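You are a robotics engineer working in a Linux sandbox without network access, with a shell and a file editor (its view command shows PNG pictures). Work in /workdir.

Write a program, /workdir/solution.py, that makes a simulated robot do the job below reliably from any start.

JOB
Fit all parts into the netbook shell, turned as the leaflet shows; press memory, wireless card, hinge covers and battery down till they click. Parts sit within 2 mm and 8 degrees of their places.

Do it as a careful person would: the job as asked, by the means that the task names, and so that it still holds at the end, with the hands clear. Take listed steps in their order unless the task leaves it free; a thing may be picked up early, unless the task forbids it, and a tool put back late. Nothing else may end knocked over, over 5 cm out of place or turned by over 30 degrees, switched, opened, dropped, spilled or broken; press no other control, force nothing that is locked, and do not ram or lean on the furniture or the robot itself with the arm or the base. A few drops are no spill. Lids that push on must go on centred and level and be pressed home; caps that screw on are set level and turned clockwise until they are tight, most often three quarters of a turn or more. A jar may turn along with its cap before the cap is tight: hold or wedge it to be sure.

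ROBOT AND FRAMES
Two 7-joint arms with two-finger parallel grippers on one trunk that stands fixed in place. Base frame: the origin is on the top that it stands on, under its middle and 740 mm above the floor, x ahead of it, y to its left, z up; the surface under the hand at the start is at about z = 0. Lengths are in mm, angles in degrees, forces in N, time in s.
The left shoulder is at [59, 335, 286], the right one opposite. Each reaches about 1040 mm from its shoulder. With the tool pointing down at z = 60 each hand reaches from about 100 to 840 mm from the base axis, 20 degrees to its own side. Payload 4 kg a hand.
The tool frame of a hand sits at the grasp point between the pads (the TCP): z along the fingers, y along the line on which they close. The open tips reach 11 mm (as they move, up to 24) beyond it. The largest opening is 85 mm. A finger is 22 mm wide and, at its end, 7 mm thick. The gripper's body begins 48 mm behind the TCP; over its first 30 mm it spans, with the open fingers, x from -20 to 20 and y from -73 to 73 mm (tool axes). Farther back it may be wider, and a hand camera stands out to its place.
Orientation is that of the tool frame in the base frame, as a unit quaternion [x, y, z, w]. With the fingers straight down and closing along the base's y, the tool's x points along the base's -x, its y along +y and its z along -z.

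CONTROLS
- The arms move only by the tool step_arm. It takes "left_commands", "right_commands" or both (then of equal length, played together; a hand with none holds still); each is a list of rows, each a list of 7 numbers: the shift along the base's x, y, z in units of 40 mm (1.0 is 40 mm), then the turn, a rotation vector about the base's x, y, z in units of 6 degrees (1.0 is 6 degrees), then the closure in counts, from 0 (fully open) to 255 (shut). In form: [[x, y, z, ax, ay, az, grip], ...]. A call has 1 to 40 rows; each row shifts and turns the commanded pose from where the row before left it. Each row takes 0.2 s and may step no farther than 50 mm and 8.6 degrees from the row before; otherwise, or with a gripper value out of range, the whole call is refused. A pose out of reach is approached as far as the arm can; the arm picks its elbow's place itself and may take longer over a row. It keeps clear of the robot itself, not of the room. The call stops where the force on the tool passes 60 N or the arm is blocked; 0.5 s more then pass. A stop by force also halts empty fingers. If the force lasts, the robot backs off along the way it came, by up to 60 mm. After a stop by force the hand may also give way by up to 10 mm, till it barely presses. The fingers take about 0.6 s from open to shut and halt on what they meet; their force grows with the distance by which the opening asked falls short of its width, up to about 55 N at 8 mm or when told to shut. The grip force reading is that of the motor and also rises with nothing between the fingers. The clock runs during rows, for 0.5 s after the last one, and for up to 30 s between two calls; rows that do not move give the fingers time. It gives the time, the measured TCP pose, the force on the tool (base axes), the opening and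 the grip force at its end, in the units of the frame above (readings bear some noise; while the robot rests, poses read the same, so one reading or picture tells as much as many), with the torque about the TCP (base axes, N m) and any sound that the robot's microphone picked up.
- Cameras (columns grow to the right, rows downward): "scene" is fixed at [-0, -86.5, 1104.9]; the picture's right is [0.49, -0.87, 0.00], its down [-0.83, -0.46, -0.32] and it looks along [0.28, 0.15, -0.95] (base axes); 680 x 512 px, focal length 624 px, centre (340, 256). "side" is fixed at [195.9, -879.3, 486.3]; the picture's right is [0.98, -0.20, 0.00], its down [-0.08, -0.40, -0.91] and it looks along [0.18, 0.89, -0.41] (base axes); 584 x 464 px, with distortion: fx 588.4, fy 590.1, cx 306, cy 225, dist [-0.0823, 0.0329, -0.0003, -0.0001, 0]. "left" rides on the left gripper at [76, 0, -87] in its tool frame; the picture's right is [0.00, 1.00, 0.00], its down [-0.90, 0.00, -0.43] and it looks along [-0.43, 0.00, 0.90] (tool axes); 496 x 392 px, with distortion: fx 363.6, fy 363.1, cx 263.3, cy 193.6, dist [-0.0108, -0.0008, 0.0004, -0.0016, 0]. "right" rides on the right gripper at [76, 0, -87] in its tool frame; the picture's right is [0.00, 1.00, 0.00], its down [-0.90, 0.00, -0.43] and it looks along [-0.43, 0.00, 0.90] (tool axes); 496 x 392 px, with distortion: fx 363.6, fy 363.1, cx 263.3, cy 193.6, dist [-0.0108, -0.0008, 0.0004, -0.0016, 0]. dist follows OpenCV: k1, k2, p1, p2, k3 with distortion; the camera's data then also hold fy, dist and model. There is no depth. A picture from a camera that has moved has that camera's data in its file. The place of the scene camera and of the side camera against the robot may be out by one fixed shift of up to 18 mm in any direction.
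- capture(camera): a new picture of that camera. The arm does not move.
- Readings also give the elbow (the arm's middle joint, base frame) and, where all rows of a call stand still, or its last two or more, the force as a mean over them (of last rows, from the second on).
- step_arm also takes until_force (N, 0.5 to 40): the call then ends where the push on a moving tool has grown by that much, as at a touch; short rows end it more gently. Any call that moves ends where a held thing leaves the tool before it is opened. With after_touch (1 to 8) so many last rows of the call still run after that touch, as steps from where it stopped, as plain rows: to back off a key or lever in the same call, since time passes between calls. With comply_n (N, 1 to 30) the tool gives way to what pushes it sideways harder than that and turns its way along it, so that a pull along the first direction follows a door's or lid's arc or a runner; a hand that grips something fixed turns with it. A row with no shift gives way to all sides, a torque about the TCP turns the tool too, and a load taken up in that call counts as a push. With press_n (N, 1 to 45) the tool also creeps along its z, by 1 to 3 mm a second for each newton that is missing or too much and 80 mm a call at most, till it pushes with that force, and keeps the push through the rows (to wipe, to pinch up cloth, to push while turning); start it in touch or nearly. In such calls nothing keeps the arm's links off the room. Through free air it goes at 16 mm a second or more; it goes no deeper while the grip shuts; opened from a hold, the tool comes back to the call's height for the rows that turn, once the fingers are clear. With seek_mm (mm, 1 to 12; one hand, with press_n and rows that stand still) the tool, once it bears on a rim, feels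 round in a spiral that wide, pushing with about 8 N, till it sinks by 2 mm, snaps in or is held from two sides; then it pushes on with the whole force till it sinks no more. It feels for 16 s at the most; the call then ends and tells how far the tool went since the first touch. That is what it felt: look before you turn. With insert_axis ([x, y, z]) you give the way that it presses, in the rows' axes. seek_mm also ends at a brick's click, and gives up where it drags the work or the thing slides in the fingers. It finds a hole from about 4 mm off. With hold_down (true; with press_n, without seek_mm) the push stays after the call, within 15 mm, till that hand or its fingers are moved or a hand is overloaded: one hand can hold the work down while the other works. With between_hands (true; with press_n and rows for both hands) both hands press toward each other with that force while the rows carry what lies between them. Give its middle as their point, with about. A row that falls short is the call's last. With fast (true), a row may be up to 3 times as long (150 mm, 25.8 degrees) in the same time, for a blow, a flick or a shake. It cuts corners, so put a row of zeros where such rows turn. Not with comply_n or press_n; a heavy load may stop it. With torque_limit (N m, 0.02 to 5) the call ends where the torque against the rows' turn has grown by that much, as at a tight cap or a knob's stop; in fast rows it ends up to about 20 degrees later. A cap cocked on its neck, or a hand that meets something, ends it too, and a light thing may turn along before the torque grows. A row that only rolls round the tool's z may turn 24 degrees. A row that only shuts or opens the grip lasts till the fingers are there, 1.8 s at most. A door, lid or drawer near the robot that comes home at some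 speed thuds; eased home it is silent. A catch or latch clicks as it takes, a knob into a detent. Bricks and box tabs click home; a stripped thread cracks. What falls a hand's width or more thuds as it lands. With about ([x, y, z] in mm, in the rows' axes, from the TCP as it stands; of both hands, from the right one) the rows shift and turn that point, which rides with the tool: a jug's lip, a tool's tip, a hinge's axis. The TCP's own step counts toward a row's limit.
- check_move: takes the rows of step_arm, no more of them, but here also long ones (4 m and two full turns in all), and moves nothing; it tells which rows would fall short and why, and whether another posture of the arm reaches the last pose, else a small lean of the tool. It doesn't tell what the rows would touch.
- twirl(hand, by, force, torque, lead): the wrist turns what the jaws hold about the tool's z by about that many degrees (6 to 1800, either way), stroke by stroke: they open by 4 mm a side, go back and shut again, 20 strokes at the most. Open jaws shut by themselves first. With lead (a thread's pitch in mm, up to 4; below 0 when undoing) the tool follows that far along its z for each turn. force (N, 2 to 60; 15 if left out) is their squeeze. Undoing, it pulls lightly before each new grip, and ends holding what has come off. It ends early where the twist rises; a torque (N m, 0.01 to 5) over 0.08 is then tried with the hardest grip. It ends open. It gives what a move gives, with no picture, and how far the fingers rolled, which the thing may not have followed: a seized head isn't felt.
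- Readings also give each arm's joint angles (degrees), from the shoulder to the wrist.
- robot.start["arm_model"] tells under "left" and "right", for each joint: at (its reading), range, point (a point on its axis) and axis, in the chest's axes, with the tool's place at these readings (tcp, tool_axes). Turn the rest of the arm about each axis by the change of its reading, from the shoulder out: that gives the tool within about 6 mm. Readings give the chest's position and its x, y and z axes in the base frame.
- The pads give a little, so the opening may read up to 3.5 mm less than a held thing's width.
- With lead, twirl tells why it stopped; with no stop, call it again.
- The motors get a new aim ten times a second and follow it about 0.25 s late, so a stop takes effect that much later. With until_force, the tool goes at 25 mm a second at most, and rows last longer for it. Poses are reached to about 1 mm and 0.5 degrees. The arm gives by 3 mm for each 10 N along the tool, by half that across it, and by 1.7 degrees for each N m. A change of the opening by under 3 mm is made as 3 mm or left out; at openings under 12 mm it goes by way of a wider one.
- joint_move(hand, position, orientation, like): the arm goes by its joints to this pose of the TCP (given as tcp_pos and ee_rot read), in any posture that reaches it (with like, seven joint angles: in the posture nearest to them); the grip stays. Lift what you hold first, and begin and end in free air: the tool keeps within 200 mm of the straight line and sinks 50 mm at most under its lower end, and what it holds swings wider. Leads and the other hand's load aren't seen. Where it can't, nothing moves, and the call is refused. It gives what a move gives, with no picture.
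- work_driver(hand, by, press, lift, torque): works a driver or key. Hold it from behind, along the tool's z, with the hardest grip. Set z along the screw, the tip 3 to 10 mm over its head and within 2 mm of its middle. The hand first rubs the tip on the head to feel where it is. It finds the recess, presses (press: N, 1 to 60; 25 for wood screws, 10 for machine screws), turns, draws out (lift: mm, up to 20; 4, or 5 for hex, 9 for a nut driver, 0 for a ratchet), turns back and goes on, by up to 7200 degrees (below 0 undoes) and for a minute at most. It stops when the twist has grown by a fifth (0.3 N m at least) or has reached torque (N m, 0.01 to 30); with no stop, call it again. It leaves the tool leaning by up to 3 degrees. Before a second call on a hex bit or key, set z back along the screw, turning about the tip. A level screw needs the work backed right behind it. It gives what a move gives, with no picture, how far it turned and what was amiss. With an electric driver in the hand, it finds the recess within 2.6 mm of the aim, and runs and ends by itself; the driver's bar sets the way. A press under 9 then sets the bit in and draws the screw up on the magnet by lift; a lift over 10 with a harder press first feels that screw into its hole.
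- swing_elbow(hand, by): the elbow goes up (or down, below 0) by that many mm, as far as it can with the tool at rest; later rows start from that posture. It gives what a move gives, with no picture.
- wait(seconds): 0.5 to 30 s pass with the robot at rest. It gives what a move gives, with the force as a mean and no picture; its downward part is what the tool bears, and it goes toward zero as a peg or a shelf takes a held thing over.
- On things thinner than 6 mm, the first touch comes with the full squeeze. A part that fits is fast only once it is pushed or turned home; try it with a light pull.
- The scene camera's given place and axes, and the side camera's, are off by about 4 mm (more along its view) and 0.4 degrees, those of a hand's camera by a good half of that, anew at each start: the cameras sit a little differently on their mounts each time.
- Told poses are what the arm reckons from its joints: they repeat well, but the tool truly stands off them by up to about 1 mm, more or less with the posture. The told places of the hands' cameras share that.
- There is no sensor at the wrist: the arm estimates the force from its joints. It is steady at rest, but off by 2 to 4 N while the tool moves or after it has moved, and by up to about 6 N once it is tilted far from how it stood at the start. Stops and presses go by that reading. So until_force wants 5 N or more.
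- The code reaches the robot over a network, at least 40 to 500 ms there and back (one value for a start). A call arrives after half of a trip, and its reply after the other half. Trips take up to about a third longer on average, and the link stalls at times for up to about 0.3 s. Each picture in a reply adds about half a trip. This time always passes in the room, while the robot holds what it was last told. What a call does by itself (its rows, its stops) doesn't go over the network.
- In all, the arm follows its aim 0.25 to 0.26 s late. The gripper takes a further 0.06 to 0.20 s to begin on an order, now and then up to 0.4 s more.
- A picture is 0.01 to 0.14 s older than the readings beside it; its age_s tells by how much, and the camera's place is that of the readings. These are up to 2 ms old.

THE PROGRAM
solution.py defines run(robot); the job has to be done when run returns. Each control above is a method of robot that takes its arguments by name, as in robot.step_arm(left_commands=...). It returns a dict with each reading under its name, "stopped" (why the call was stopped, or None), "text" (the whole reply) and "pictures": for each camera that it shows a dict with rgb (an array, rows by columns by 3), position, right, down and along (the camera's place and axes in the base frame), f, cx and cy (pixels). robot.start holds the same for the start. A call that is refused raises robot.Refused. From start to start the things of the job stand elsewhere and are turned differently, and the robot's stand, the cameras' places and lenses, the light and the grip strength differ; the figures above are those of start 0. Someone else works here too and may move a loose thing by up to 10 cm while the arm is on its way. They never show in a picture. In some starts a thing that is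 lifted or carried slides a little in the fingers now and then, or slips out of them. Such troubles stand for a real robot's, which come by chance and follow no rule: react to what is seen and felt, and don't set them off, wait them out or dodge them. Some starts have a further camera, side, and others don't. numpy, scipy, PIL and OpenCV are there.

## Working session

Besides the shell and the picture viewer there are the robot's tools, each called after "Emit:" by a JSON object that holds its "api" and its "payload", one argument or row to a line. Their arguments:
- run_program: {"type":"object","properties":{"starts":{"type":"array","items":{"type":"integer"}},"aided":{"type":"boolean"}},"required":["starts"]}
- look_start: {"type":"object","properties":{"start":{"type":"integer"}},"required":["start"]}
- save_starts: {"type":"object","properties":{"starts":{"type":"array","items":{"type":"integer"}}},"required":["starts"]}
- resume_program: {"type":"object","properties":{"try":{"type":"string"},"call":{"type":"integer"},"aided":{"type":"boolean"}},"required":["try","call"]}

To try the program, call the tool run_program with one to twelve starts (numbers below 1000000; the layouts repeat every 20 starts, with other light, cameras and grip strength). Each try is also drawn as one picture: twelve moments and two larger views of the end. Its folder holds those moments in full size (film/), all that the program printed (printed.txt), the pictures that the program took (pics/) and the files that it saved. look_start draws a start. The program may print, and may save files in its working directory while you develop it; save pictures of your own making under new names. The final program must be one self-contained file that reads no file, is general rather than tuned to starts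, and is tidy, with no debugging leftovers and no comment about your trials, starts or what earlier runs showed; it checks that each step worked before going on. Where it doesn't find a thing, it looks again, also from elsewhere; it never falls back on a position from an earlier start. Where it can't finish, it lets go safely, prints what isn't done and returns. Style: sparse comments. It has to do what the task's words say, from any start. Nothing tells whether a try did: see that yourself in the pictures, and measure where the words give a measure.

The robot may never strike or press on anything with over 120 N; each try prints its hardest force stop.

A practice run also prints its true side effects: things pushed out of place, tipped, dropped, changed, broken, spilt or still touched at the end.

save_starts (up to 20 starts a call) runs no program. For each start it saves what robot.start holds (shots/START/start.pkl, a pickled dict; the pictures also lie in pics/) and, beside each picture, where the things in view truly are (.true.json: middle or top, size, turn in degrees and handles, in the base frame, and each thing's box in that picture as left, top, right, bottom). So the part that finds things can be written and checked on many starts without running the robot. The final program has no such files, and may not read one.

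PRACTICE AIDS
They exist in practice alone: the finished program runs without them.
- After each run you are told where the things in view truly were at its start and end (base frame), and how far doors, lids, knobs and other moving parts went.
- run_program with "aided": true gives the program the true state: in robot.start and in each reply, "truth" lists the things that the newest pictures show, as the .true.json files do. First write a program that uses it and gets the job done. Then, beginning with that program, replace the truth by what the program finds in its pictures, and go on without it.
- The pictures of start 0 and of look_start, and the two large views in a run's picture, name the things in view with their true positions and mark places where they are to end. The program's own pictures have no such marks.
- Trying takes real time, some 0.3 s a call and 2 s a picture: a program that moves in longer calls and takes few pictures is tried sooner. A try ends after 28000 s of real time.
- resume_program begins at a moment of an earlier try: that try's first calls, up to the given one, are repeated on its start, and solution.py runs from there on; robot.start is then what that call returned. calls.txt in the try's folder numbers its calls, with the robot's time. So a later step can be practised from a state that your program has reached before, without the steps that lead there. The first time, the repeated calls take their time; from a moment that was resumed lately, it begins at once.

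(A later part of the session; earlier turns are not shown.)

```bash
cd /workdir && cat src/g_arm.py
```

```text
# ---------------------------------------------------------------- the arms

CRUISE = 44.0
CAMERA_STAND = np.array([[0.28 * (105 - z), 0, z, 25] for z in range(105, 800, 40)] + [[0, 0, z, 110] for z in (800, 950)])
STAND_POSTS = [((0, 0), 48, 125), ((-60, 0), 60, 400)] + [((x, y), 16, 110) for x in (45, 62) for y in (-13, 13)]
HAND_BALLS = np.array([[0, 0, -40, 75], [66, 0, -110, 60], [0, 0, -150, 55], [0, 0, -205, 55], [0, 0, -260, 55]])
SHARES = np.linspace(0, 1, 9)[1:, None]
Posture = collections.namedtuple('Posture', 'span bearing aside bend winding elbow wrist')


class Slipped(Exception):
    """The held thing has left the fingers."""


def tool_turn(yaw, pitch=0.0):
    """Fingers down, turned by yaw; pitch leans the tool so that its camera looks more nearly straight down."""
    return rz(yaw) @ turn([0, pitch, 0]) @ DOWN


def yaw_and_lean(T):
    R = T[:3, :3] @ DOWN
    yaw = yaw_of(R)
    return yaw, turn_of(R @ rz(-yaw))


def lean_of(T):
    return 180 - tilt_of(T)


def backed(T, distance):
    return shifted(T, -distance * T[:3, 2])


def link_balls(shoulder, elbow, wrist):
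    """Balls, as rows of middle and radius, that fill the upper arm and the forearm."""
    return np.c_[np.vstack([shoulder + SHARES * (elbow - shoulder), elbow + SHARES * (wrist - elbow)]), np.full(16, 52)]


def gap_between(a, b):
    return (np.linalg.norm(a[:, None, :3] - b[:, :3], axis=2) - a[:, 3:] - b[:, 3]).min()


class Chain:
    """An arm's joints. The robot follows a pose with the least motion of them, and so does this model."""

    def __init__(self, start, side):
        model = start['arm_model'][side]
        chest = frame(np.array(start['chest axes']).T, start['chest position'])
        self.points, self.axes = apply(chest, model['point']), unit(model['axis']) @ chest[:3, :3].T
        self.tool = chest @ frame(Rotation.from_matrix(np.array(model['tool_axes']).T).as_matrix(), model['tcp'])
        self.zero, self.limits = np.array(model['at'], float), np.array(model['range'], float)
        self.limits += [[5, -5], [3, -3], [5, -5], [8, -1], [35, -35], [0, -2], [4, -4]]
        self.limits[5, 0] = 10

    def place(self, joints):
        """A point on each joint's axis, that axis, and the tool's pose."""
        R, p, points, axes = np.eye(3), np.zeros(3), [], []
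        for point, axis, angle in zip(self.points, self.axes, joints - self.zero):
            points.append(R @ point + p)
            axes.append(R @ axis)
            R = R @ turn(angle * axis)
            p = points[-1] - R @ point
        return np.array(points), np.array(axes), frame(R, p) @ self.tool

    def follow(self, joints, T):
        for _ in range(2):
            points, axes, tool = self.place(joints)
            J = np.vstack([np.cross(axes, tool[:3, 3] - points).T / 300, axes.T])
            error = np.r_[(T - tool)[:3, 3] / 300, cv2.Rodrigues(T[:3, :3] @ tool[:3, :3].T)[0].ravel()]
            joints = joints + np.degrees(J.T @ np.linalg.solve(J @ J.T + 1e-4 * np.eye(6), error))
        return joints

    def balls(self, joints):
        points, _, tool = self.place(joints)
        return np.vstack([link_balls(*points[1::2]), np.c_[apply(tool, HAND_BALLS[:, :3]), HAND_BALLS[:, 3]]])

    def margins(self, joints, others):
        """What is left to each joint's ends, to the camera stand and to the other arm's balls."""
        balls = self.balls(joints)
        return np.r_[joints - self.limits[:, 0], self.limits[:, 1] - joints,
                     gap_between(balls, CAMERA_STAND) / 3, (gap_between(balls, others) - 25) / 3]


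class Arm:
    """Moves one arm. goal is the commanded pose, pose the measured one."""

    def __init__(self, robot, side):
        self.robot, self.side = robot, side
        self.chain = Chain(robot.start, side)
        self.shoulder, elbow, wrist = self.chain.points[1::2]
        self.upper, self.fore = norm(elbow - self.shoulder), norm(wrist - elbow)
        self.wrist = norm(self.chain.tool[:3, 3] - wrist)
        self.outward = 1 if side == 'left' else -1
        self.other = None
        self.mount, self.gain = MOUNT, 1.0
        self.counts = 0
        self.offset = np.zeros(3)
        self.heard = ''
        self.read(robot.start)
        self.goal = self.pose

    def read(self, reply):
        R = Rotation.from_quat(reply[self.side + '_ee_rot']).as_matrix()
        self.pose = frame(R, reply[self.side + '_tcp_pos'] + self.offset)
        self.force = np.array(reply[self.side + '_force'], float)
        self.width = float(reply[self.side + '_grip_width'])
        self.joints = np.array(reply[self.side + '_joint angles'], float)
        self.elbow = np.array(reply[self.side + '_elbow'], float)
        self.heard += reply.get('text', '')

    def posture(self, T):
        """With the elbow up: the span from shoulder to wrist, its bearing, the last three joints' angles, and the elbow."""
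        v = T[:3, 3] - self.wrist * T[:3, 2] - self.shoulder
        span, bearing = norm(v), math.atan2(v[1], v[0])
        d = min(max(span, 150.0), self.upper + self.fore - 1)
        slope = math.asin(v[2] / span) - math.acos((self.fore ** 2 + d ** 2 - self.upper ** 2) / (2 * self.fore * d))
        cb, sb, cs, ss = math.cos(bearing), math.sin(bearing), math.cos(slope), math.sin(slope)
        forearm = np.array([[-ss * cb, -ss * sb, cs], [sb, -cb, 0], [cs * cb, cs * sb, ss]])
        M = forearm @ T[:3, :3]
        aside = math.degrees(math.atan2(-M[1, 2], -M[0, 2]))
        return Posture(span, math.degrees(bearing), aside, tilt_of(M), wrap(aside - yaw_of(M)),
                       self.shoulder + v - self.fore * forearm[2], self.shoulder + v)

    def strain(self, T):
        """0 for a comfortable pose, infinite for one out of reach."""
        p = self.posture(T)
        if not (252 < p.span < self.upper + self.fore - 12 and 15 < p.bend < 112 and abs(p.aside) < 115
                and abs(p.winding) < 163 and abs(p.bearing) < 140
                and gap_between(link_balls(self.shoulder, p.elbow, p.wrist), CAMERA_STAND) > 10):
            return math.inf
        return (max(0, p.span - 640) + max(0, 330 - p.span) + max(0, abs(p.winding) - 115) + 3 * max(0, 28 - p.bend)
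                + max(0, abs(p.aside) - 70)) / 30

    def path(self, A, B, winding, step):
        """Poses from A to B, swinging round the shoulder and turning the way that the last joint allows."""
        (yaw_a, lean_a), (yaw_b, lean_b) = yaw_and_lean(A), yaw_and_lean(B)
        first, last = self.posture(A), self.posture(B)
        begin, end = winding + wrap(first.winding - winding), last.winding
        if abs(wrap(yaw_b - yaw_a)) < 15 and abs(wrap(end - begin)) < 25:
            end = begin + wrap(end - begin)
        change = (end - last.aside + last.bearing) - (begin - first.aside + first.bearing)
        change += wrap(yaw_b - yaw_a - change)
        a, b = A[:3, 3], B[:3, 3]
        za, zb = (complex(*(p - self.shoulder)[:2]) for p in (a, b))
        sweep = np.angle(zb) - np.angle(za)
        swing = math.degrees(sweep) if abs(sweep) >= 0.3 else 0.0
        lean_b = rz(-swing) @ lean_b
        length = norm([sweep * max(abs(za), abs(zb)), abs(zb) - abs(za), (b - a)[2]]) if swing else norm(b - a)
        angle = abs(change) + norm(lean_b - lean_a) + abs(sweep) * max(norm(lean_a), norm(lean_b))
        n = max(1, math.ceil(length / step), math.ceil(angle / 8))
        poses = []
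        for s in np.arange(1, n + 1) / n:
            p = a + s * (b - a)
            if swing:
                z = (abs(za) + s * (abs(zb) - abs(za))) * np.exp(1j * (np.angle(za) + s * sweep))
                p[:2] = self.shoulder[:2] + [z.real, z.imag]
            poses.append(frame(turn(rz(s * swing) @ (lean_a + s * (lean_b - lean_a))) @ tool_turn(yaw_a + s * change), p))
        return poses, end

    def legs(self, stops, step=45.0):
        legs, last, winding = [], self.goal, -self.joints[6] * self.outward
        for stop in stops:
            leg, winding = self.path(last, stop, winding, step)
            legs.append(leg)
            last = stop
        return legs

    def rows(self, poses):
        return [[float(x) for x in np.r_[(B[:3, 3] - A[:3, 3]) / 40, turn_of(B[:3, :3] @ A[:3, :3].T) / 6]] + [self.counts]
                for A, B in zip([self.goal] + poses, poses)]

    def foresees(self, stops):
        """Whether the way through these poses leaves every margin, or makes none worse that is used up already."""
        joints, others = self.joints, self.other.chain.balls(self.other.joints)[4:]
        least = np.minimum(0, self.chain.margins(joints, others) - 2)
        for T in sum(self.legs(stops), []):
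            joints = self.chain.follow(joints, T)
            if (self.chain.margins(joints, others) < least).any():
                return False
        return True

    def can(self, stops):
        """Asks the robot whether it could go through these poses."""
        legs = self.legs(stops)
        for stride in (1, 2, 3, 5, 8):
            poses = [T for leg in legs for T in leg[::-stride][::-1]]
            if len(poses) <= 40:
                break
        try:
            reply = self.robot.check_move(**{self.side + '_commands': self.rows(poses)})
        except self.robot.Refused:
            return False
        return 'fall short' not in reply['text']

    def send(self, rows, **options):
        reply = self.robot.step_arm(**{self.side + '_commands': rows}, **options)
        self.read(reply)
        return reply['stopped']

    def still(self, n):
        return [[0.0] * 6 + [self.counts]] * n

    def move(self, *stops, rest=1, step=45.0, **options):
        """Goes through these poses, halting briefly at each; tells whether nothing stopped it."""
        poses = [T for leg in self.legs(stops, step) for T in leg + leg[-1:] * (len(leg) > 1)]
        rows = self.rows(poses) + self.still(rest)
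        for k in range(0, len(rows), 40):
            if self.send(rows[k:k + 40], **options):
                self.goal = self.pose
                return False
        self.goal = stops[-1]
        return True

    def command_for(self, T):
        """The command that brings the tool to T, if it stands off its command as it does now."""
        return frame(T[:3, :3] @ self.pose[:3, :3].T @ self.goal[:3, :3], T[:3, 3] + self.goal[:3, 3] - self.pose[:3, 3])

    def home_in(self, T, share=1.0):
        """Comes to T always from the same side, so that the joints' friction leaves the same error each time."""
        T = self.command_for(nudged(self.pose, share * twist_between(self.pose, T)))
        above = backed(T, 5)
        return self.move(nudged(above, [1.2, 1.2, 0, 0, 0, 0.8]), above, backed(T, 2), T)

    def lower(self, T, force):
        """Goes on to T until a touch has halted it twice in the same place; returns how far it stays above T."""
        command = self.command_for(T)
        for _ in range(5):
            height = self.pose[2, 3]
            if self.move(command, step=2.5, until_force=force) or height - self.pose[2, 3] < 0.6:
                break
            command = self.command_for(shifted(T, (self.pose - T)[:3, 3] * [1, 1, 0]))
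        return self.pose[2, 3] - T[2, 3]

    def open_to(self, width):
        self.counts = int(np.clip(round((85.2 - width) * 3), 0, 255))

    def jaws(self, width):
        self.open_to(width)
        self.send(self.still(1))
        self.send(self.still(1))

    def raise_elbow(self):
        way = unit(self.pose[:3, 3] - self.wrist * self.pose[:3, 2] - self.shoulder)
        out = self.elbow - self.shoulder
        out -= (out @ way) * way
        top = unit(UP - way[2] * way)
        if unit(out) @ top < 0.94 and norm(out) * top[2] - out[2] > 8:
            try:
                self.read(self.robot.swing_elbow(hand=self.side, by=float(norm(out) * top[2] - out[2])))
            except self.robot.Refused:
                pass

    def look(self):
        view = View(self.robot.capture(camera=self.side)['pictures'][self.side], self.side, self.mount, self.width, self.gain)
        self.offset = self.offset + view.tool[:3, 3] - self.pose[:3, 3]
        self.pose = view.tool
        return view


class Hand(Arm):
    """An arm that knows the bench and what it holds; hold is the held thing's pose in the tool's frame."""

    def __init__(self, robot, side):
        super().__init__(robot, side)
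        self.bench = None
        self.held, self.hold, self.grip_width = None, None, 0.0
        self.parked = False

    def send(self, rows, **options):
        stopped = super().send(rows, **options)
        if self.held and (self.width < self.grip_width - 3.5 or 'left the tool' in (stopped or '')):
            self.goal = self.pose
            raise Slipped
        return stopped

    def low_points(self):
        points = [fingers(round(w)).cloud for w in {self.width, max(0.0, 85.2 - self.counts / 3)}]
        if self.held:
            points.append(apply(self.hold, self.held.kind.model.edge_points[::3]))
        return np.vstack(points)

    def lifted(self, T, height=CRUISE):
        return raised(T, max(0.0, self.bench.table + height - apply(T, self.low_points())[:, 2].min()))

    def routes(self, B):
        """Ways to B as lists of stops, each with the legs on which the fingers have to be clear of everything."""
        A = self.goal
        yield [B], [0]
        first, last = self.posture(A), self.posture(B)
        bearings = (first.bearing + last.bearing) / 2, first.bearing, last.bearing, -30 * self.outward
        for height in (CRUISE, 110, 200, 330):
            a, b = self.lifted(A, height), self.lifted(B, height)
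            yield [a, b, B], [1]
            for radius, bearing in itertools.product((430, 520, 360), bearings):
                spot = self.shoulder * [1, 1, 0] + rz(bearing) @ [radius, 0, max(a[2, 3], b[2, 3])]
                c, d = (self.lifted(frame(tool_turn(bearing + p.winding + 180), spot), height) for p in (first, last))
                yield [a, c, d, b, B], [1, 2, 3]

    def clears(self, heights, poses, points, may_escape=False):
        """Whether these points stay clear of the room; where they aren't at first, they may only get clearer."""
        room = self.bench.headroom(heights, poses, points)
        if may_escape or apply(poses[0], points)[:, 2].min() > UNSEEN:
            return (room >= np.minimum(2, np.maximum.accumulate(room) - 12)).all() and room[-1] > 0
        return room.min() > 4

    def travel(self, B):
        """Goes to B by a way that is clear of the room and in the arm's reach; tells whether it got there."""
        heights, low = self.bench.heights(self.held), self.low_points()
        refusals = 0
        for stops, open_legs in self.routes(B):
            legs = self.legs(stops, 20.0)
            if not (self.clears(heights, sum((legs[k] for k in open_legs), []), low)
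                    and self.clears(heights, [self.goal] + sum(legs, []), WRIST.cloud, True)):
                continue
            stops = [T for T, last in zip(stops, [self.goal] + stops) if np.abs(T - last).max() > 1e-3] or [B]
            if not self.foresees(stops):
                continue
            if self.can(stops):
                self.parked = False
                if not self.move(*stops):
                    self.move(raised(self.goal, 30))
                    return False
                self.raise_elbow()
                if norm(self.pose[:3, 3] - B[:3, 3]) > 2.5:
                    self.goal = self.pose
                return norm(self.pose[:3, 3] - B[:3, 3]) < 8
            refusals += 1
            if refusals == 12:
                break
        return False

    def viewpoints(self, point, distance, seen, side):
        """Poses that show point, best first: easy to reach, unlike the views seen, and from this side if one is given."""
        options, now = [], self.posture(self.goal).winding
        for yaw, pitch, far in itertools.product(range(0, 360, 20), (-14, 0, 20, 38), (1.0, 1.35, 1.9)):
            R = tool_turn(yaw, pitch)
            way = R @ self.mount[:3, 2]
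            T = frame(R, point - far * distance * way - R @ self.mount[:3, 3])
            cost = self.strain(T) + 6 * (far - 1) + abs(pitch) / 60 + abs(self.posture(T).winding - now) / 120
            for view in seen:
                cost += 5 * max(0.0, 1 - norm(way - unit(point - view.camera[:3, 3])) / 0.62)
            if side is not None:
                cost += 10 * (1 - abs(way @ side))
            if cost < math.inf:
                options.append((cost, T, far * distance))
        heights, low = self.bench.heights(), self.low_points()
        for cost, T, far in sorted(options, key=lambda option: option[0]):
            sight = apply(self.mount, np.outer(np.arange(20, 30 if side is UP else far - 50, 8), UP))
            if self.bench.headroom(heights, [T], np.vstack([WRIST.cloud, low, sight]))[0] > 8:
                yield cost, T

    def glance(self, point, distance, seen=(), side=None):
        """A picture of point, or None if this hand can't get one."""
        self.open_to(85)
        for _, T in itertools.islice(self.viewpoints(point, distance, seen, side), 0, 12, 2):
            if self.travel(T):
                return self.look()
        return None

    def peek(self, inward):
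        """A picture from on high that is taken without reaching out any further, for a room that isn't known yet."""
        self.open_to(85)
        out = (self.pose[:3, 3] - self.wrist * self.pose[:3, 2] - self.shoulder) * [1, 1, 0]
        wrist = self.shoulder * [1, 1, 0] + unit(out) * min(380.0, norm(out)) + UP * (390 + self.wrist)
        yaw = math.degrees(math.atan2(out[1], out[0])) - inward * self.outward
        T = backed(frame(tool_turn(yaw, 12), wrist), -self.wrist)
        return self.look() if self.foresees([T]) and self.can([T]) and self.move(T) else None

    def park(self):
        """Out of the other arm's way."""
        self.open_to(85)
        for bearing, radius in itertools.product((70, 90, 110, 50, 130, 30), (420, 350)):
            if not self.parked:
                bearing *= self.outward
                T = frame(tool_turn(bearing + 180), self.shoulder * [1, 1, 0] + rz(bearing) @ [radius, 0, 345])
                self.parked = self.bench.headroom(self.bench.heights(), [T], WRIST.cloud)[0] > 10 and self.travel(T)
```

```bash
cd /workdir && cat src/h_plan.py src/i_find.py
```

```text
# ---------------------------------------------------------------- choosing a grasp and a place to set down

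RELEASE = 1.7


class Grasp:
    """The tool turned by R on a grip, and shifted across it by offset; tips is where they first reach the faces."""

    def __init__(self, kind, grip, R, face, offset):
        self.R, self.width = R, grip.size[1]
        self.x, z = (face @ R[:, ::2] - [offset, 0]).T
        self.x, z = self.x[np.abs(self.x) <= 11], z[np.abs(self.x) <= 11]
        self.usable = len(z) > 0 and abs(self.x.mean()) < 6.5
        if self.usable:
            self.z = z - z.min() + 0.25
            self.tips = frame(R, grip.middle + R @ [offset, 0, z.min() - 0.25])
            self.deepest = min(10.0, self.z.max() + 0.25)
            self.balance = apply(inv(self.tips), kind.model.middle)[0]
            self.base = grip.cost

    def cost(self, depth):
        held = self.z <= depth
        bite = 2 * (depth - self.z[held].mean()) if held.any() else 0.0
        if bite < 0.9:
            return math.inf
        x = self.x[held]
        return (self.base + 7 / bite + 0.06 * abs(x.mean() - self.balance) + 0.08 * abs(x.mean())
                + 0.04 * max(0.0, 14 - np.ptp(x)))

    def tool(self, depth):
        return backed(self.tips, tip_reach(self.width) - depth)


@functools.lru_cache(maxsize=None)
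def grasps_of(kind):
    """Lists of grasps, one list for each way of turning the tool."""
    families = []
    for grip in kind.grips:
        up = UP if abs(grip.axis[2]) < 0.5 else np.array([0.0, 1.0, 0.0])
        u, v = (np.linspace(0.25 - s / 2, s / 2 - 0.25, max(2, round(s / step))) for s, step in zip(grip.size[::2], (1, 0.5)))
        face = (u[:, None, None] * np.cross(grip.axis, up) + v[:, None] * up).reshape(-1, 3)
        for y, pitch in itertools.product((grip.axis, -grip.axis), np.arange(32) * 11.25):
            z = turn(pitch * y) @ -up
            families.append((np.c_[np.cross(y, z), y, z], grip, face))
    return families


def room(cloud, tips, width, spare, margin, inner):
    """How much further the fingers, opened by spare a side, could go in before they met the cloud."""
    q = (cloud - tips[:3, 3]) @ tips[:3, :3]
    x, y = np.abs(q[:, 0]), np.abs(q[:, 1]) - width / 2
    beyond = y - spare - 7 - margin
    lift = np.where((beyond > 0) | (x > 11 + margin), 13 + np.maximum(beyond, 0) / 0.64, 0)
    return (q[:, 2] + lift)[(y > inner) & (beyond < 23) & (x < 13 + margin)].min(initial=99.0)


class Plan:
    """Take the thing with hand, the tool at grasp in its frame, and bring it to target; seat is None on a detour."""

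    def __init__(self, cost, hand, family, grasp, width, spare, target, seat):
        self.cost, self.hand, self.family, self.grasp = cost, hand, family, grasp
        self.width, self.spare, self.target, self.seat = width, spare, target, seat


class Planner:
    OFFSETS = (0, 2, -2, 4, -4, 6, -6, 9, -9, 12, -12, 14.5, -14.5)

    def __init__(self, bench, hands, thing, banned):
        self.bench, self.hands, self.thing, self.banned = bench, hands, thing, banned
        self.kind = thing.kind
        self.heights = bench.heights(thing)
        self.around = bench.cloud(thing.middle, self.kind.model.radius + 42, thing)
        self.own = thing.cloud()
        self.families = grasps_of(self.kind)
        self.picks = functools.lru_cache(maxsize=None)(self.picks)
        self.strains = {}

    def rough_tool(self, family, pose):
        R, grip, _ = self.families[family]
        return pose @ backed(frame(R, grip.middle), tip_reach(grip.size[1]))

    def strain(self, hand, T):
        key = hand.side, (T.round(2) + 0.0).tobytes()
        if key not in self.strains:
            self.strains[key] = max(hand.strain(T), hand.strain(backed(T, 30))) + (1.0 if hand.parked else 0.0)
        return self.strains[key]

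    def clear(self, T):
        return self.bench.headroom(self.heights, [T, backed(T, 30), raised(T, 30)], WRIST.cloud).min() > 4

    def picks(self, family):
        """For one way of turning the tool: each grasp with the depth that the fingers reach, their spare and its cost."""
        R, grip, face = self.families[family]
        found = []
        for offset in self.OFFSETS:
            grasp = Grasp(self.kind, grip, R, face, offset)
            if not grasp.usable:
                continue
            tips = self.thing.pose @ grasp.tips
            for spare, margin, cost in ((4.0, 1.5, 0.0), (2.5, 1.0, 0.7), (1.7, 0.5, 1.6)):
                depth = min(grasp.deepest, room(self.around, tips, grasp.width, spare, margin, -margin) - 0.4,
                            room(self.own, tips, grasp.width, spare, margin, 0.5) - 0.4)
                if grasp.cost(depth) < math.inf:
                    found.append((grasp, depth, spare, cost))
                if depth == grasp.deepest:
                    break
        return found

    def best_grasp(self, family, target, cloud, drop):
        """The cheapest grasp of a family that has room both where the thing lies and at target."""
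        best, there = None, {}
        for grasp, depth, spare, cost in self.picks(family):
            if grasp not in there:
                there[grasp] = room(cloud, target @ grasp.tips, grasp.width, RELEASE, 0.6, -0.6) - 0.5
            depth = min(depth, max(there[grasp], min(2.0, there[grasp] + drop)))
            cost += grasp.cost(depth) + 2 * max(0.0, depth - there[grasp])
            if cost < (best[0] if best else math.inf):
                best = cost, grasp.tool(depth), grasp.width, spare
        if best and self.clear(self.thing.pose @ best[1]) and self.clear(target @ best[1]):
            return best
        return None

    def choose(self, options, cloud_at, seat):
        best = None
        for cost, hand, family, target in sorted(options, key=lambda option: option[0])[:400]:
            if best and cost + 0.7 >= best.cost:
                break
            found = self.best_grasp(family, target, cloud_at(target), 1.2 if seat else 0.0)
            if found and (not best or cost + found[0] < best.cost):
                best = Plan(cost + found[0], hand, family, *found[1:], target, seat)
        return best

    def takes(self, most_lean):
        """Each hand and family with which the thing is in reach where it lies, and the cost of that."""
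        for family in range(len(self.families)):
            T = self.rough_tool(family, self.thing.pose)
            if lean_of(T) < most_lean and abs(T[2, 1]) < 0.62:
                for hand in self.hands:
                    if (hand.side, family) not in self.banned and self.strain(hand, T) < math.inf:
                        yield hand, family, self.strain(hand, T) + lean_of(T) / 15 + self.families[family][1].cost

    def straight(self, seat):
        """The best plan that takes the thing right to its seat, or None."""
        options, targets = [], seat.poses()
        for hand, family, cost in self.takes(42):
            winding = hand.posture(self.rough_tool(family, self.thing.pose)).winding
            for target in targets:
                if (target[2, :3] @ self.families[family][0][:, 2]) < -0.92:
                    T = self.rough_tool(family, target)
                    more = self.strain(hand, T) + lean_of(T) / 7
                    if more < math.inf:
                        options.append((cost + more + abs(hand.posture(T).winding - winding) / 200, hand, family, target))
        cloud = self.bench.cloud(apply(targets[0], self.kind.model.middle), self.kind.model.radius + 42, self.thing)
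        return self.choose(options, lambda target: cloud, seat)

    def outcome(self, family):
        """The cost and the tool's pitch with which the thing is best set down in this grasp, upright if it can be."""
        options = [(math.inf, 0.0)]
        for pitch in np.arange(-3, 5) * 11.25:
            rest, fall = self.kind.resting(self.families[family][0] @ tool_turn(0, pitch)[2])
            if fall < (24 if rest[2] > 0.9 else 13):
                options.append((25 * (1 - rest[2]) + abs(pitch) / 15 + fall / 5, pitch))
        return min(options)

    def detour(self, seat):
        """The best plan that sets the thing down in a free spot, from where it is easier to fit; or None."""
        spots = {hand: free_spots(self.bench, self.heights, self.hands, hand, self.thing, seat) for hand in self.hands}
        takes = []
        for hand, family, cost in self.takes(52):
            more, pitch = self.outcome(family)
            if more < math.inf and spots[hand]:
                takes.append((cost + more + spots[hand][0][0], hand, family, pitch, cost + more))
        options = []
        takes = (take for take in sorted(takes, key=lambda take: take[0])
                 if any(self.clear(self.thing.pose @ pick[0].tool(pick[1])) for pick in self.picks(take[2])[:2]))
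        for _, hand, family, pitch, cost in itertools.islice(takes, 12):
            for (more, spot), yaw in itertools.product(spots[hand], range(0, 360, 30)):
                target = lying(self.kind, tool_turn(yaw, pitch) @ self.families[family][0].T, spot)
                more += self.strain(hand, self.rough_tool(family, target)) + 2 * norm(turn_of(
                    seat.nearest(target)[:3, :3] @ target[:3, :3].T)) / 180
                if more < math.inf:
                    options.append((cost + more, hand, family, target))
        cloud = functools.lru_cache(maxsize=None)(
            lambda x, y: self.bench.cloud(np.array([x, y, 0]), self.kind.model.radius + 42, self.thing))
        return self.choose(options, lambda target: cloud(*apply(target, self.kind.model.middle)[:2].round()), None)


def lying(kind, R, spot):
    """The pose turned by R in which the middle is over spot and the lowest corner level with it."""
    p = spot - R @ kind.model.middle
    p[2] = spot[2] - (kind.model.corners @ R[2]).min()
    return frame(R, p)


def free_spots(bench, heights, hands, hand, thing, seat):
    """A few flat, free spots that hand reaches, each with a cost that is low where the way on to the seat is easy."""
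    def strain(arm, p):
        span = np.linalg.norm(p + UP * (arm.wrist + 25) - arm.shoulder, axis=-1)
        return (np.maximum(0, span - 560) + np.maximum(0, 380 - span)) / 50 + np.where((span > 700) | (span < 270), 50, 0)

    levels = bench.table + np.array([MAT_THICKNESS, 0.0])
    free = np.array([ndimage.distance_transform_edt(np.abs(heights - level) < 1) for level in levels]) * bench.CELL
    p = np.dstack([bench.grid, levels[free.argmax(0)]])
    goal, need = seat.poses()[0][:3, 3], thing.kind.model.radius + 12
    cost = (strain(hand, p) + np.min([strain(arm, p) + strain(arm, goal) for arm in hands], 0) + free.argmax(0)
            + np.maximum(0, need + 70 - free.max(0)) / 30 + np.linalg.norm(p - goal, axis=-1) / 300)
    cost[(free.max(0) < need) | (np.linalg.norm(p - thing.middle, axis=-1) < 30)] = math.inf
    spots = []
    while len(spots) < 4 and cost.min() < 50:
        ij = np.unravel_index(cost.argmin(), cost.shape)
        spots.append((cost[ij], p[ij]))
        cost[np.linalg.norm(p - p[ij], axis=-1) < 70] = math.inf
    return spots

# ---------------------------------------------------------------- finding the shell and the mat; calibrating a camera

def own_fingers(view):
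    return [(fingers(round(view.width)), view.tool, 1.0)]


def mosaic(bench, views, height, layer_of):
    """Per cell of the bench: the mean of what the views show there at this height, or 0."""
    points = np.dstack([bench.grid, np.full(bench.SHAPE, bench.table + height)])
    total, count = np.zeros(bench.SHAPE), np.zeros(bench.SHAPE)
    for view in views:
        values, shown = view.pick(layer_of(view), points)
        total += shown * values
        count += shown
    return total / np.maximum(count, 1)


def bluish(rgb):
    return rgb[..., 1:].mean(-1) > 1.35 * rgb[..., 0] + 3


def blue_map(bench, views):
    return mosaic(bench, views, MAT_THICKNESS, lambda view: 2.0 * bluish(view.image) - 1)


def best_match(bench, values, pattern, yaws):
    """Where values are 1 on a pattern's first area and -1 on its second; a score of 2 is a perfect match."""
    half = round(260 / bench.CELL)
    spots = bench.CELL * (np.moveaxis(np.indices((2 * half + 1,) * 2), 0, -1) - half)
    best = -math.inf, None
    for yaw in yaws:
        high, low = pattern(*np.moveaxis(spots @ rz(yaw)[:2, :2], -1, 0))
        score = cv2.filter2D(values.astype(np.float32), -1, high / high.sum() - low / low.sum(), borderType=cv2.BORDER_CONSTANT)
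        ij = np.unravel_index(score.argmax(), score.shape)
        if score[ij] > best[0]:
            best = score[ij], flat(*bench.grid[ij], bench.table, yaw)
    return best


def guess_shell(bench, views):
    """Where a gap in the blue is most like the shell's outline."""
    def outline(x, y):
        beyond = np.maximum(np.abs(x) - SHELL.model.high[0], np.abs(y) - SHELL.model.high[1])
        return (beyond > 3) & (beyond < 25), beyond < -3

    return raised(best_match(bench, blue_map(bench, views), outline, range(-180, 0, 5))[1], MAT_THICKNESS)


def fit_shell(guess, views):
    """The better fit of the shell's two ways round."""
    return max((fit_edges(SHELL.model, guess @ flat(0, 0, 0, yaw), views, (8, 5, 3, 1.5, 1), (8, 8, 2, 0.1, 0.1, 4),
                          own_fingers) for yaw in (0, 180)), key=lambda fit: fit.score)


def find_mat(bench, views, shell):
    blue = ndimage.binary_opening(blue_map(bench, views) > 0, iterations=2)
    labels = ndimage.label(ndimage.binary_dilation(blue, iterations=3))[0] * blue
    near = blue & (np.linalg.norm(bench.grid - shell[:2, 3], axis=-1) < 200)
    cells = bench.grid[labels == np.bincount(labels[near]).argmax()]
    middle, size, yaw = cv2.minAreaRect(cells.astype(np.float32))
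    pose = flat(*middle, bench.table, yaw + 90 * (size[0] < size[1]))
    if pose[:2, 1] @ shell[:2, 1] < 0:
        pose = pose @ flat(0, 0, 0, 180)
    return fit_edges(MAT.model, pose, views, (8, 4, 2, 1), (8, 8, 0.01, 0.01, 0.01, 2), own_fingers).pose


def white_balance(views):
    """The gain that gives the mat its usual colour."""
    colours = np.array([view.rgb[::4, ::4] for view in views], float).reshape(-1, 3)
    colours = colours[bluish(colours) & (colours[:, 2] > 50)]
    return COLOURS[STUFFS.index('mat')] / np.median(colours, 0) if len(colours) > 300 else 1.0


PADS = Model(pad_solids(85.1), 1.5)


def calibrate(views, shell):
    """Where the camera sits on its tool, from pictures of the shell and of the open finger pads; and the shell's pose."""
    fits = [fit_edges(SHELL.model, shell, [view], (7, 4, 2, 1), (4, 4, 4, 0.3, 0.3, 0.5), own_fingers) for view in views]
    seen = [(view.tool, inv(view.camera) @ fit.pose) for view, fit in zip(views, fits) if fit.score > 0.35]
    starts = itertools.product((-3, 3), (-2.5, 2.5), (-7, -3.5, 0, 3.5, 7))
    view, pads = max(((view, fit_edges(PADS, nudged(view.tool, [*start, 0, 0, 0]), [view], (8, 5, 3, 1.5, 1), (3, 3, 3, 0.3, 0.3, 0.3)))
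                      for start, view in zip(starts, itertools.cycle(views[:3]))), key=lambda pair: pair[1].score)
    pads = inv(view.camera) @ pads.pose

    def misfit(x):
        mount, place = nudged(MOUNT, x[:6]), nudged(shell, x[6:])
        errors = [twist_between(tool, place @ inv(mount @ T)) / [0.3, 0.3, 0.3, 0.05, 0.05, 0.05] for tool, T in seen]
        return np.concatenate(errors + [x[:6] / [3, 3, 3, 0.3, 0.3, 0.3], x[6:] / 30, (mount @ pads)[:3, 3] / [0.5, 0.2, 0.15]])

    r = least_squares(misfit, np.zeros(12), loss='soft_l1')
    note('calib', r.x, r.fun[-3:], [round(f.score, 2) for f in fits], np.abs(r.fun[:-15]).max())
    return nudged(MOUNT, r.x[:6]), nudged(shell, r.x[6:])
```

```bash
cd /workdir && cat src/i_search.py src/j_scout.py
```

```text
# ---------------------------------------------------------------- finding parts

class Sighting:
    """A guess at a thing, with how well its colours and its edges agree with the pictures."""

    def __init__(self, kind, pose, edges, views):
        self.kind, self.pose, self.edges, self.views = kind, pose, edges, views
        self.middle = apply(self.pose, kind.model.middle)
        self.judge()

    def judge(self):
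        model = self.kind.model
        gained, area = colour_match(model, self.pose[None], self.views, 1500)
        self.colours = gained[0] / max(area[0], 1.0)
        spill = []
        for view in self.views:
            wide = max(4, round(4 * view.f[0] / norm(self.middle - view.camera[:3, 3])))
            at = np.flatnonzero(view.silhouette(model, self.pose, wide) & ~view.silhouette(model, self.pose, 1) & view.open)
            spill += list(np.maximum(view.news(np.bincount(model.skin_stuffs).argmax(), at), 0))
        self.spill = np.mean(spill or [0])
        rest, fall = self.kind.resting(self.pose[2, :3])
        self.quality = self.colours + self.edges - 1.5 * self.spill - 0.04 * (fall > 0.5) - 0.05 * (rest[2] < 0.9)
        self.merit = (self.quality - 0.4 * (len(self.views) < 2)) * (area[0] / len(self.views)) ** 0.2


def colour_match(model, poses, views, most):
    """Per pose: the area in which the model accounts for the pictures better than what is known, and its whole area."""
    step = max(1, len(model.skin) // most)
    points = np.c_[model.skin, np.ones(len(model.skin))][::step].T.astype(np.float32)
    faces = (model.normals * model.areas[:, None] * step)[::step].T.astype(np.float32)
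    gained, area = np.zeros(len(poses)), np.zeros(len(poses))
    for view in views:
        A = (inv(view.camera) @ poses).astype(np.float32)
        to_eye = -unit(np.einsum('njk,nj->nk', A[:, :3, :3], A[:, :3, 3])).astype(np.float32)
        at = view.index(*(A[:, k] @ points for k in range(3)))
        weight = np.maximum(to_eye @ faces, 0) * view.open.take(at)
        gained += (weight * view.news(model.skin_stuffs[::step], at)).sum(1)
        area += weight.sum(1)
    return gained, area


def poses_from(kind, states, table):
    """A state is x, y, the lowest corner's height, the yaw, the tilt about x and y, and the number of the rest."""
    model = kind.model
    rests = np.array([turn_onto(rest, UP) for rest in kind.rests])[states[:, 6].astype(int)]
    tilts, yaws = (Rotation.from_rotvec(v, degrees=True) for v in (states[:, [4, 5, 5]] * [1, 1, 0], np.outer(states[:, 3], UP)))
    poses = np.tile(np.eye(4), (len(states), 1, 1))
    poses[:, :3, :3] = R = (tilts * yaws).as_matrix() @ rests
    poses[:, :2, 3] = states[:, :2] - (R @ model.middle)[:, :2]
    poses[:, 2, 3] = table + states[:, 2] - (R[:, 2] @ model.corners.T).min(1)
    return poses


def rough_poses(kind, spot, spread, views, table, rng):
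    """Poses near spot whose colours match well: half of them lying flat, half tilted, on each of the kind's rests."""
    n, kept, tries = 500, 6, 14
    tilt = 16 if kind.model.radius < 45 else 7
    groups = np.array(list(itertools.product(range(len(kind.rests)), (0, 1))))
    rest, tilted = np.repeat(groups, n, 0).T
    N = len(rest)
    states = np.c_[rng.normal(spot[:2], spread, (N, 2)), rng.choice([0, 8, 8, 15], N), rng.uniform(0, 360, N),
                   rng.normal(0, tilt, (N, 2)) * tilted[:, None], rest]
    scores = colour_match(kind.model, poses_from(kind, states, table), views, 120)[0]
    best = (np.argsort(-scores.reshape(-1, n))[:, :kept] + n * np.arange(len(groups))[:, None]).ravel()
    states, tilted = states[best], tilted[best]
    for scale in np.geomspace(1, 0.1, 11):
        steps = rng.normal(0, scale, (len(states), tries, 7)) * [spread / 2 + 1, spread / 2 + 1, 4, 14, tilt / 2, tilt / 2, 0]
        steps *= rng.random(steps.shape) < 0.6
        steps[:, :, 4:6] *= tilted[:, None, None]
        steps[:, 0] = 0
        trials = states[:, None] + steps
        trials[..., 2] = np.clip(trials[..., 2], 0, 32)
        trials[..., 4:6] = np.clip(trials[..., 4:6], -40, 40)
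        scores = colour_match(kind.model, poses_from(kind, trials.reshape(-1, 7), table), views, 260)[0].reshape(-1, tries)
        states, scores = trials[np.arange(len(states)), scores.argmax(1)], scores.max(1)
    poses, found = poses_from(kind, states, table), []
    leading = (scores.reshape(-1, kept) == scores.reshape(-1, kept).max(1, keepdims=True)).ravel()
    for k in np.lexsort([-scores, ~leading]):
        if scores[k] > 0.7 * scores.max() and not any(
                tilted[k] == t and kind.apart(poses[k], T) < 2.5 + kind.model.radius / 12 for T, t in found):
            found.append((poses[k], tilted[k]))
    return found


def best_views(views, spot, radius, most=4):
    """The views that show spot best, from sides that differ."""
    shown = {view: view.shows(spot, radius) for view in views}
    left, chosen = [view for view in views if shown[view] > 0.5], []

    def cost(view):
        way = spot - view.camera[:3, 3]
        alike = [max(0.0, 1 - norm(unit(way) - unit(spot - other.camera[:3, 3])) / 0.4) for other in chosen]
        return norm(way) / 300 + 2 * unit(way)[2] + sum(alike) - 4 * shown[view]

    while left and len(chosen) < most:
        chosen.append(min(left, key=cost))
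        left.remove(chosen[-1])
    return chosen


def sightings(bench, kind, spot, spread, views, most):
    """The likely poses of a thing of this kind near spot, best first."""
    fits = []
    for T, tilted in rough_poses(kind, spot, spread, views, bench.table, bench.rng)[:most]:
        slack = stiffness_in(T, apply(T, kind.model.middle), (3, 3, 3, *[8 if tilted else 0.02] * 2, 8))
        fits.append(fit_edges(kind.model, T, views, (5, 3, 1.5, 1)[kind.model.radius < 30:], slack, bench.screens(kind, T)))
    length = max([1] + [fit.count for fit in fits])
    found = [Sighting(kind, fit.pose, 0.3 + (fit.score - 0.3) * fit.count / length, views) for fit in fits]
    return sorted(found, key=lambda sighting: -sighting.quality)


def likely_spots(bench, kind, views, count):
    """Places where the views show unaccounted colours in about the amounts that this kind has."""
    model = kind.model
    areas = np.bincount(model.skin_stuffs, model.areas * np.maximum(model.normals[:, 2], 0))
    stuffs = np.flatnonzero(areas > 0.04 * areas.sum())
    points = np.dstack([bench.grid, np.full(bench.SHAPE, bench.table + 6 + 0.7 * model.high[2])])
    news, seen = np.zeros((len(stuffs) + 1, *bench.SHAPE)), np.zeros(bench.SHAPE)
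    for view in views:
        at = view.find(points)
        shown = view.open.take(at)
        weight = unit(points[shown] - view.camera[:3, 3])[:, 2] ** 6
        news[:, shown] += weight * np.vstack([np.maximum(view.news(stuffs[:, None], at[shown]), 0), view.known.take(at[shown])])
        seen[shown] += weight
    news /= seen + 0.2
    side = 2 * round(max(model.size[:2]) / 2 / bench.CELL) + 1
    inner, outer = (ndimage.uniform_filter(news, (1, n, n)) * (n * bench.CELL) ** 2 for n in (side, side + 6))
    clear = (outer - inner)[-1] / (((side + 6) ** 2 - side ** 2) * bench.CELL ** 2)
    score = np.minimum(inner[:-1], areas[stuffs, None, None]).sum(0) / areas[stuffs].sum() * clear ** 2
    score = ndimage.uniform_filter(score, max(1, side // 3))
    spots = []
    while len(spots) < count and score.max() > 0.03:
        spots.append(points[np.unravel_index(score.argmax(), score.shape)])
        score[np.linalg.norm(points - spots[-1], axis=-1) < 0.8 * model.radius + 9] = 0
    return spots


def detect(bench, wanted, views):
    """Adds to the bench as many of the wanted kinds as the views show, the big ones first."""
    wanted = list(wanted)
    for least in (60, 25, 0):
        kinds = list(dict.fromkeys(kind for kind in wanted if kind.model.radius > least))
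        if not kinds:
            continue
        for view in views:
            view.account(bench.things)
        found = []
        for kind in kinds:
            for spot in likely_spots(bench, kind, views, wanted.count(kind) + 4):
                chosen = best_views(views, spot, 0.8 * kind.model.radius + 5)
                if chosen:
                    found += sightings(bench, kind, spot, 3 + kind.model.radius / 7, chosen, 6)[:1]
        while found:
            best = max(found, key=lambda sighting: sighting.merit)
            found.remove(best)
            good = best.kind in wanted and best.quality > 0.6 and best.colours > 0.2 and not any(
                kind is best.kind and norm(spot - best.middle) < 15 for kind, spot in bench.mistaken)
            note('  seen' if good else '  not', best.kind.name, best.middle, 'c%.2f e%.2f s%.2f q%.2f' % (best.colours, best.edges, best.spill, best.quality), len(best.views))
            if good:
                wanted.remove(best.kind)
                bench.things.append(Thing(best.kind, best.pose))
                rivals = [s for s in found if norm(s.middle - best.middle) < s.kind.model.radius + best.kind.model.radius]
                for view in {view for rival in rivals for view in rival.views}:
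                    view.account(bench.things)
                for rival in rivals:
                    rival.judge()
        wanted = [kind for kind in wanted if kind not in kinds]


# ---------------------------------------------------------------- finding out where the room is free

def see_through(view, bench):
    """The pixels that show only the table and known things."""
    view.account(bench.things)
    strange = view.known < 0.72
    per_mm = view.f[0] / (view.camera[2, 3] - bench.table)
    for thing in bench.things:
        if thing.kind is not MAT:
            strange &= ~view.silhouette(thing.kind.model, thing.pose, round(2.5 * per_mm))
    strange = cv2.morphologyEx(strange.astype(np.uint8), cv2.MORPH_OPEN, disc(round(3.2 * per_mm)))
    return (cv2.morphologyEx(strange, cv2.MORPH_CLOSE, disc(5)) == 0) & view.open


def carved(bench, views, reach=700):
    """Per cell: the height up to which something unknown may stand on it."""
    ground = bench.ground().ravel()
    places, hull = bench.grid.reshape(-1, 2), np.full(ground.shape, UNSEEN)
    for view in views:
        clear, cells = see_through(view, bench), np.flatnonzero(np.linalg.norm(places - view.camera[:2, 3], axis=1) < reach)
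        for level in np.r_[0:40:4, 40:UNSEEN:12]:
            cells = cells[hull[cells] > ground[cells] + level]
            free = cells[clear.take(view.find(np.c_[places[cells], ground[cells] + level]))]
            hull[free] = ground[free] + level if level else bench.table
    return hull.reshape(bench.SHAPE)


def leaflet_ramp(bench, views, shell):
    """The heights of the leaflet that leans back behind the shell, or 0; views from the side would look under it."""
    def foot(x, y):
        return (np.abs(x) < 210) & (y > 0) & (y < 30), (np.abs(x) < 245) & (y > -25) & (y < 30) & ((y < 0) | (np.abs(x) > 220))

    strange = mosaic(bench, views, 0.0, lambda view: 1.0 - 2.0 * see_through(view, bench))
    strange[np.linalg.norm(bench.grid - apply(shell, [0, 200, 0])[:2], axis=-1) > 400] = 0
    score, guess = best_match(bench, strange, foot, yaw_of(shell) + np.arange(-16, 17, 2))
    if score < 1.0:
        return np.zeros(bench.SHAPE)
    fit = fit_edges(LEAFLET, guess, views, (8, 4, 2), (8, 8, 0.1, 1, 0.1, 3), own_fingers)
    note('leaflet', score, fit.score, twist_between(shell, guess)[[0, 1, 5]], twist_between(shell, fit.pose))
    x, y = np.moveaxis((bench.grid - fit.pose[:2, 3]) @ fit.pose[:2, :2], -1, 0)
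    return np.where((np.abs(x) < LEAFLET.high[0] + 5) & (y > -6) & (y < 300), np.clip(8 + 2.1 * y, 5, UNSEEN), 0)


# ---------------------------------------------------------------- looking round

class Stuck(Exception):
    """The job can't go on."""


class Scout:
    """Finds out, with the cameras of both hands, where everything is."""

    def __init__(self, robot):
        self.hands = [Hand(robot, side) for side in ('left', 'right')]
        cameras = [picture['position'] for name, picture in robot.start['pictures'].items() if name == 'side']
        self.bench = Bench([(hand.shoulder, 55, 700) for hand in self.hands] + STAND_POSTS
                           + [(place, 50, place[2] + 50) for place in cameras])
        for hand, other in zip(self.hands, self.hands[::-1]):
            hand.bench, hand.other = self.bench, other
        self.shell = Seat(SHELL, None, 0, 0, 0, 0)
        self.seats = leaflet_seats(self.shell)

    def use(self, hand):
        hand.other.park()
        return hand

    def glance(self, point, distance, seen=(), side=None, goal=None):
        """A picture of point by the hand that has it easiest, and would go on to goal most easily."""
        efforts = {}
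        for hand in self.hands:
            spans = [norm(p + UP * hand.wrist - hand.shoulder) for p in (point, goal) if p is not None]
            efforts[hand] = (next(hand.viewpoints(point, distance, seen, side), [math.inf])[0] + 2 * hand.parked
                             + sum(max(0, span - 640) + max(0, 340 - span) for span in spans) / 30)
        for hand in sorted(self.hands, key=efforts.get):
            view = self.use(hand).glance(point, distance, seen, side) if efforts[hand] < math.inf else None
            if view:
                return view
        return None

    def find_shell(self):
        views = []
        for inward in (20, 70, -30, 110):
            tag('first')
            views += filter(None, [hand.peek(inward) for hand in self.hands])
            fit = fit_shell(guess_shell(self.bench, views), views)
            note('guess', fit.score, fit.pose[:3, 3], yaw_of(fit.pose))
            if fit.score > 0.3:
                self.bench.place_wall(fit.pose)
                tag('over')
                view = self.glance(fit.pose[:3, 3], 420, side=UP)
                if view:
                    views.append(view)
                    fit = fit_shell(guess_shell(self.bench, [view]), [view])
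                    note('over', fit.score, fit.pose[:3, 3], yaw_of(fit.pose))
                    if fit.score > 0.42:
                        return fit.pose, views
        raise Stuck('the shell is not to be seen')

    def sweep(self, columns=(-330, -110, 110, 330), rows=(-250, -60, 120)):
        """Pictures from above of a grid of places round the shell."""
        places = apply(self.shell.thing.pose, [[x, y, 0] for x in columns for y in rows])
        views = []
        tag('survey')
        for hand in sorted(self.hands, key=lambda hand: hand.parked):
            own = [p for p in places if hand is min(self.hands, key=lambda arm: abs(norm((p - arm.shoulder)[:2]) - 400))]
            while own:
                own.sort(key=lambda p: -norm(p - hand.pose[:3, 3]))
                views.append(self.use(hand).glance(own.pop(), 420, side=UP))
        return [view for view in views if view]

    def adjust(self, views):
        """Brings the pictures in line with what is known of their cameras by now."""
        for hand in self.hands:
            own = [view for view in views if view.side == hand.side]
            hand.gain = white_balance(own)
            for view in own:
                view.adjust(hand.mount, hand.gain)

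    def chart(self, views):
        ramp = leaflet_ramp(self.bench, views, self.shell.thing.pose)
        self.bench.hull = np.maximum(self.bench.barred, np.where(ramp > 0, ramp, carved(self.bench, views)))

    def chart_near(self, thing, views):
        """Renews the map of low unknown things round thing."""
        bench, ground = self.bench, self.bench.ground()
        near = np.linalg.norm(bench.grid - thing.middle[:2], axis=-1) < thing.kind.model.radius + 40
        near &= ndimage.maximum_filter(bench.hull, 5) < bench.table + 45
        near &= sum(view.open.take(view.find(np.dstack([bench.grid, ground]))) for view in views) >= 2
        bench.hull = np.where(near, np.minimum(carved(bench, views, 300), ground + 20), bench.hull)

    def survey(self):
        bench = self.bench
        pose, views = self.find_shell()
        shell = self.shell.thing = Thing(SHELL, pose)
        bench.things = [shell]
        views += self.sweep()
        self.adjust(views)
        mat = Thing(MAT, find_mat(bench, views, pose))
        bench.things.append(mat)
        self.chart(views)
        for hand in sorted(self.hands, key=lambda hand: hand.parked):
            seen = []
            tag('calib')
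            for _ in range(4):
                seen += filter(None, [self.use(hand).glance(shell.middle, 290, seen)])
            if seen:
                hand.mount, shell.pose = calibrate(seen, shell.pose)
            views += seen
        bench.table = shell.pose[2, 3] - MAT_THICKNESS
        self.adjust(views)
        mat.pose = find_mat(bench, views, shell.pose)
        detect(bench, [seat.kind for seat in self.seats] + [STRIP, STRIP, PAD], views)
        self.chart(views)

    def study(self, thing, views, spread):
        """The likely poses of a loose thing in these pictures, best first."""
        self.bench.things.remove(thing)
        for view in views:
            view.account(self.bench.things)
        found = sightings(self.bench, thing.kind, thing.middle, spread, views, 10)
        self.bench.things.append(thing)
        return found

    def inspect(self, thing, goal=None):
        """Looks at a loose thing from close by until its pose is plain; returns the pictures."""
        views = []
        tag('inspect ' + thing.kind.name)
        for _ in range(3):
            views += filter(None, [self.glance(thing.middle, 150 + thing.kind.model.radius, views, goal=goal)])
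        if views:
            found = self.study(thing, views, 3)
            note('study', thing.kind.name, len(views), [(s.middle.round(1), round(tilt_of(s.pose)), round(s.quality, 2)) for s in found[:3]])
            if found and found[0].quality > 0.6:
                thing.pose = found[0].pose
        return views
```

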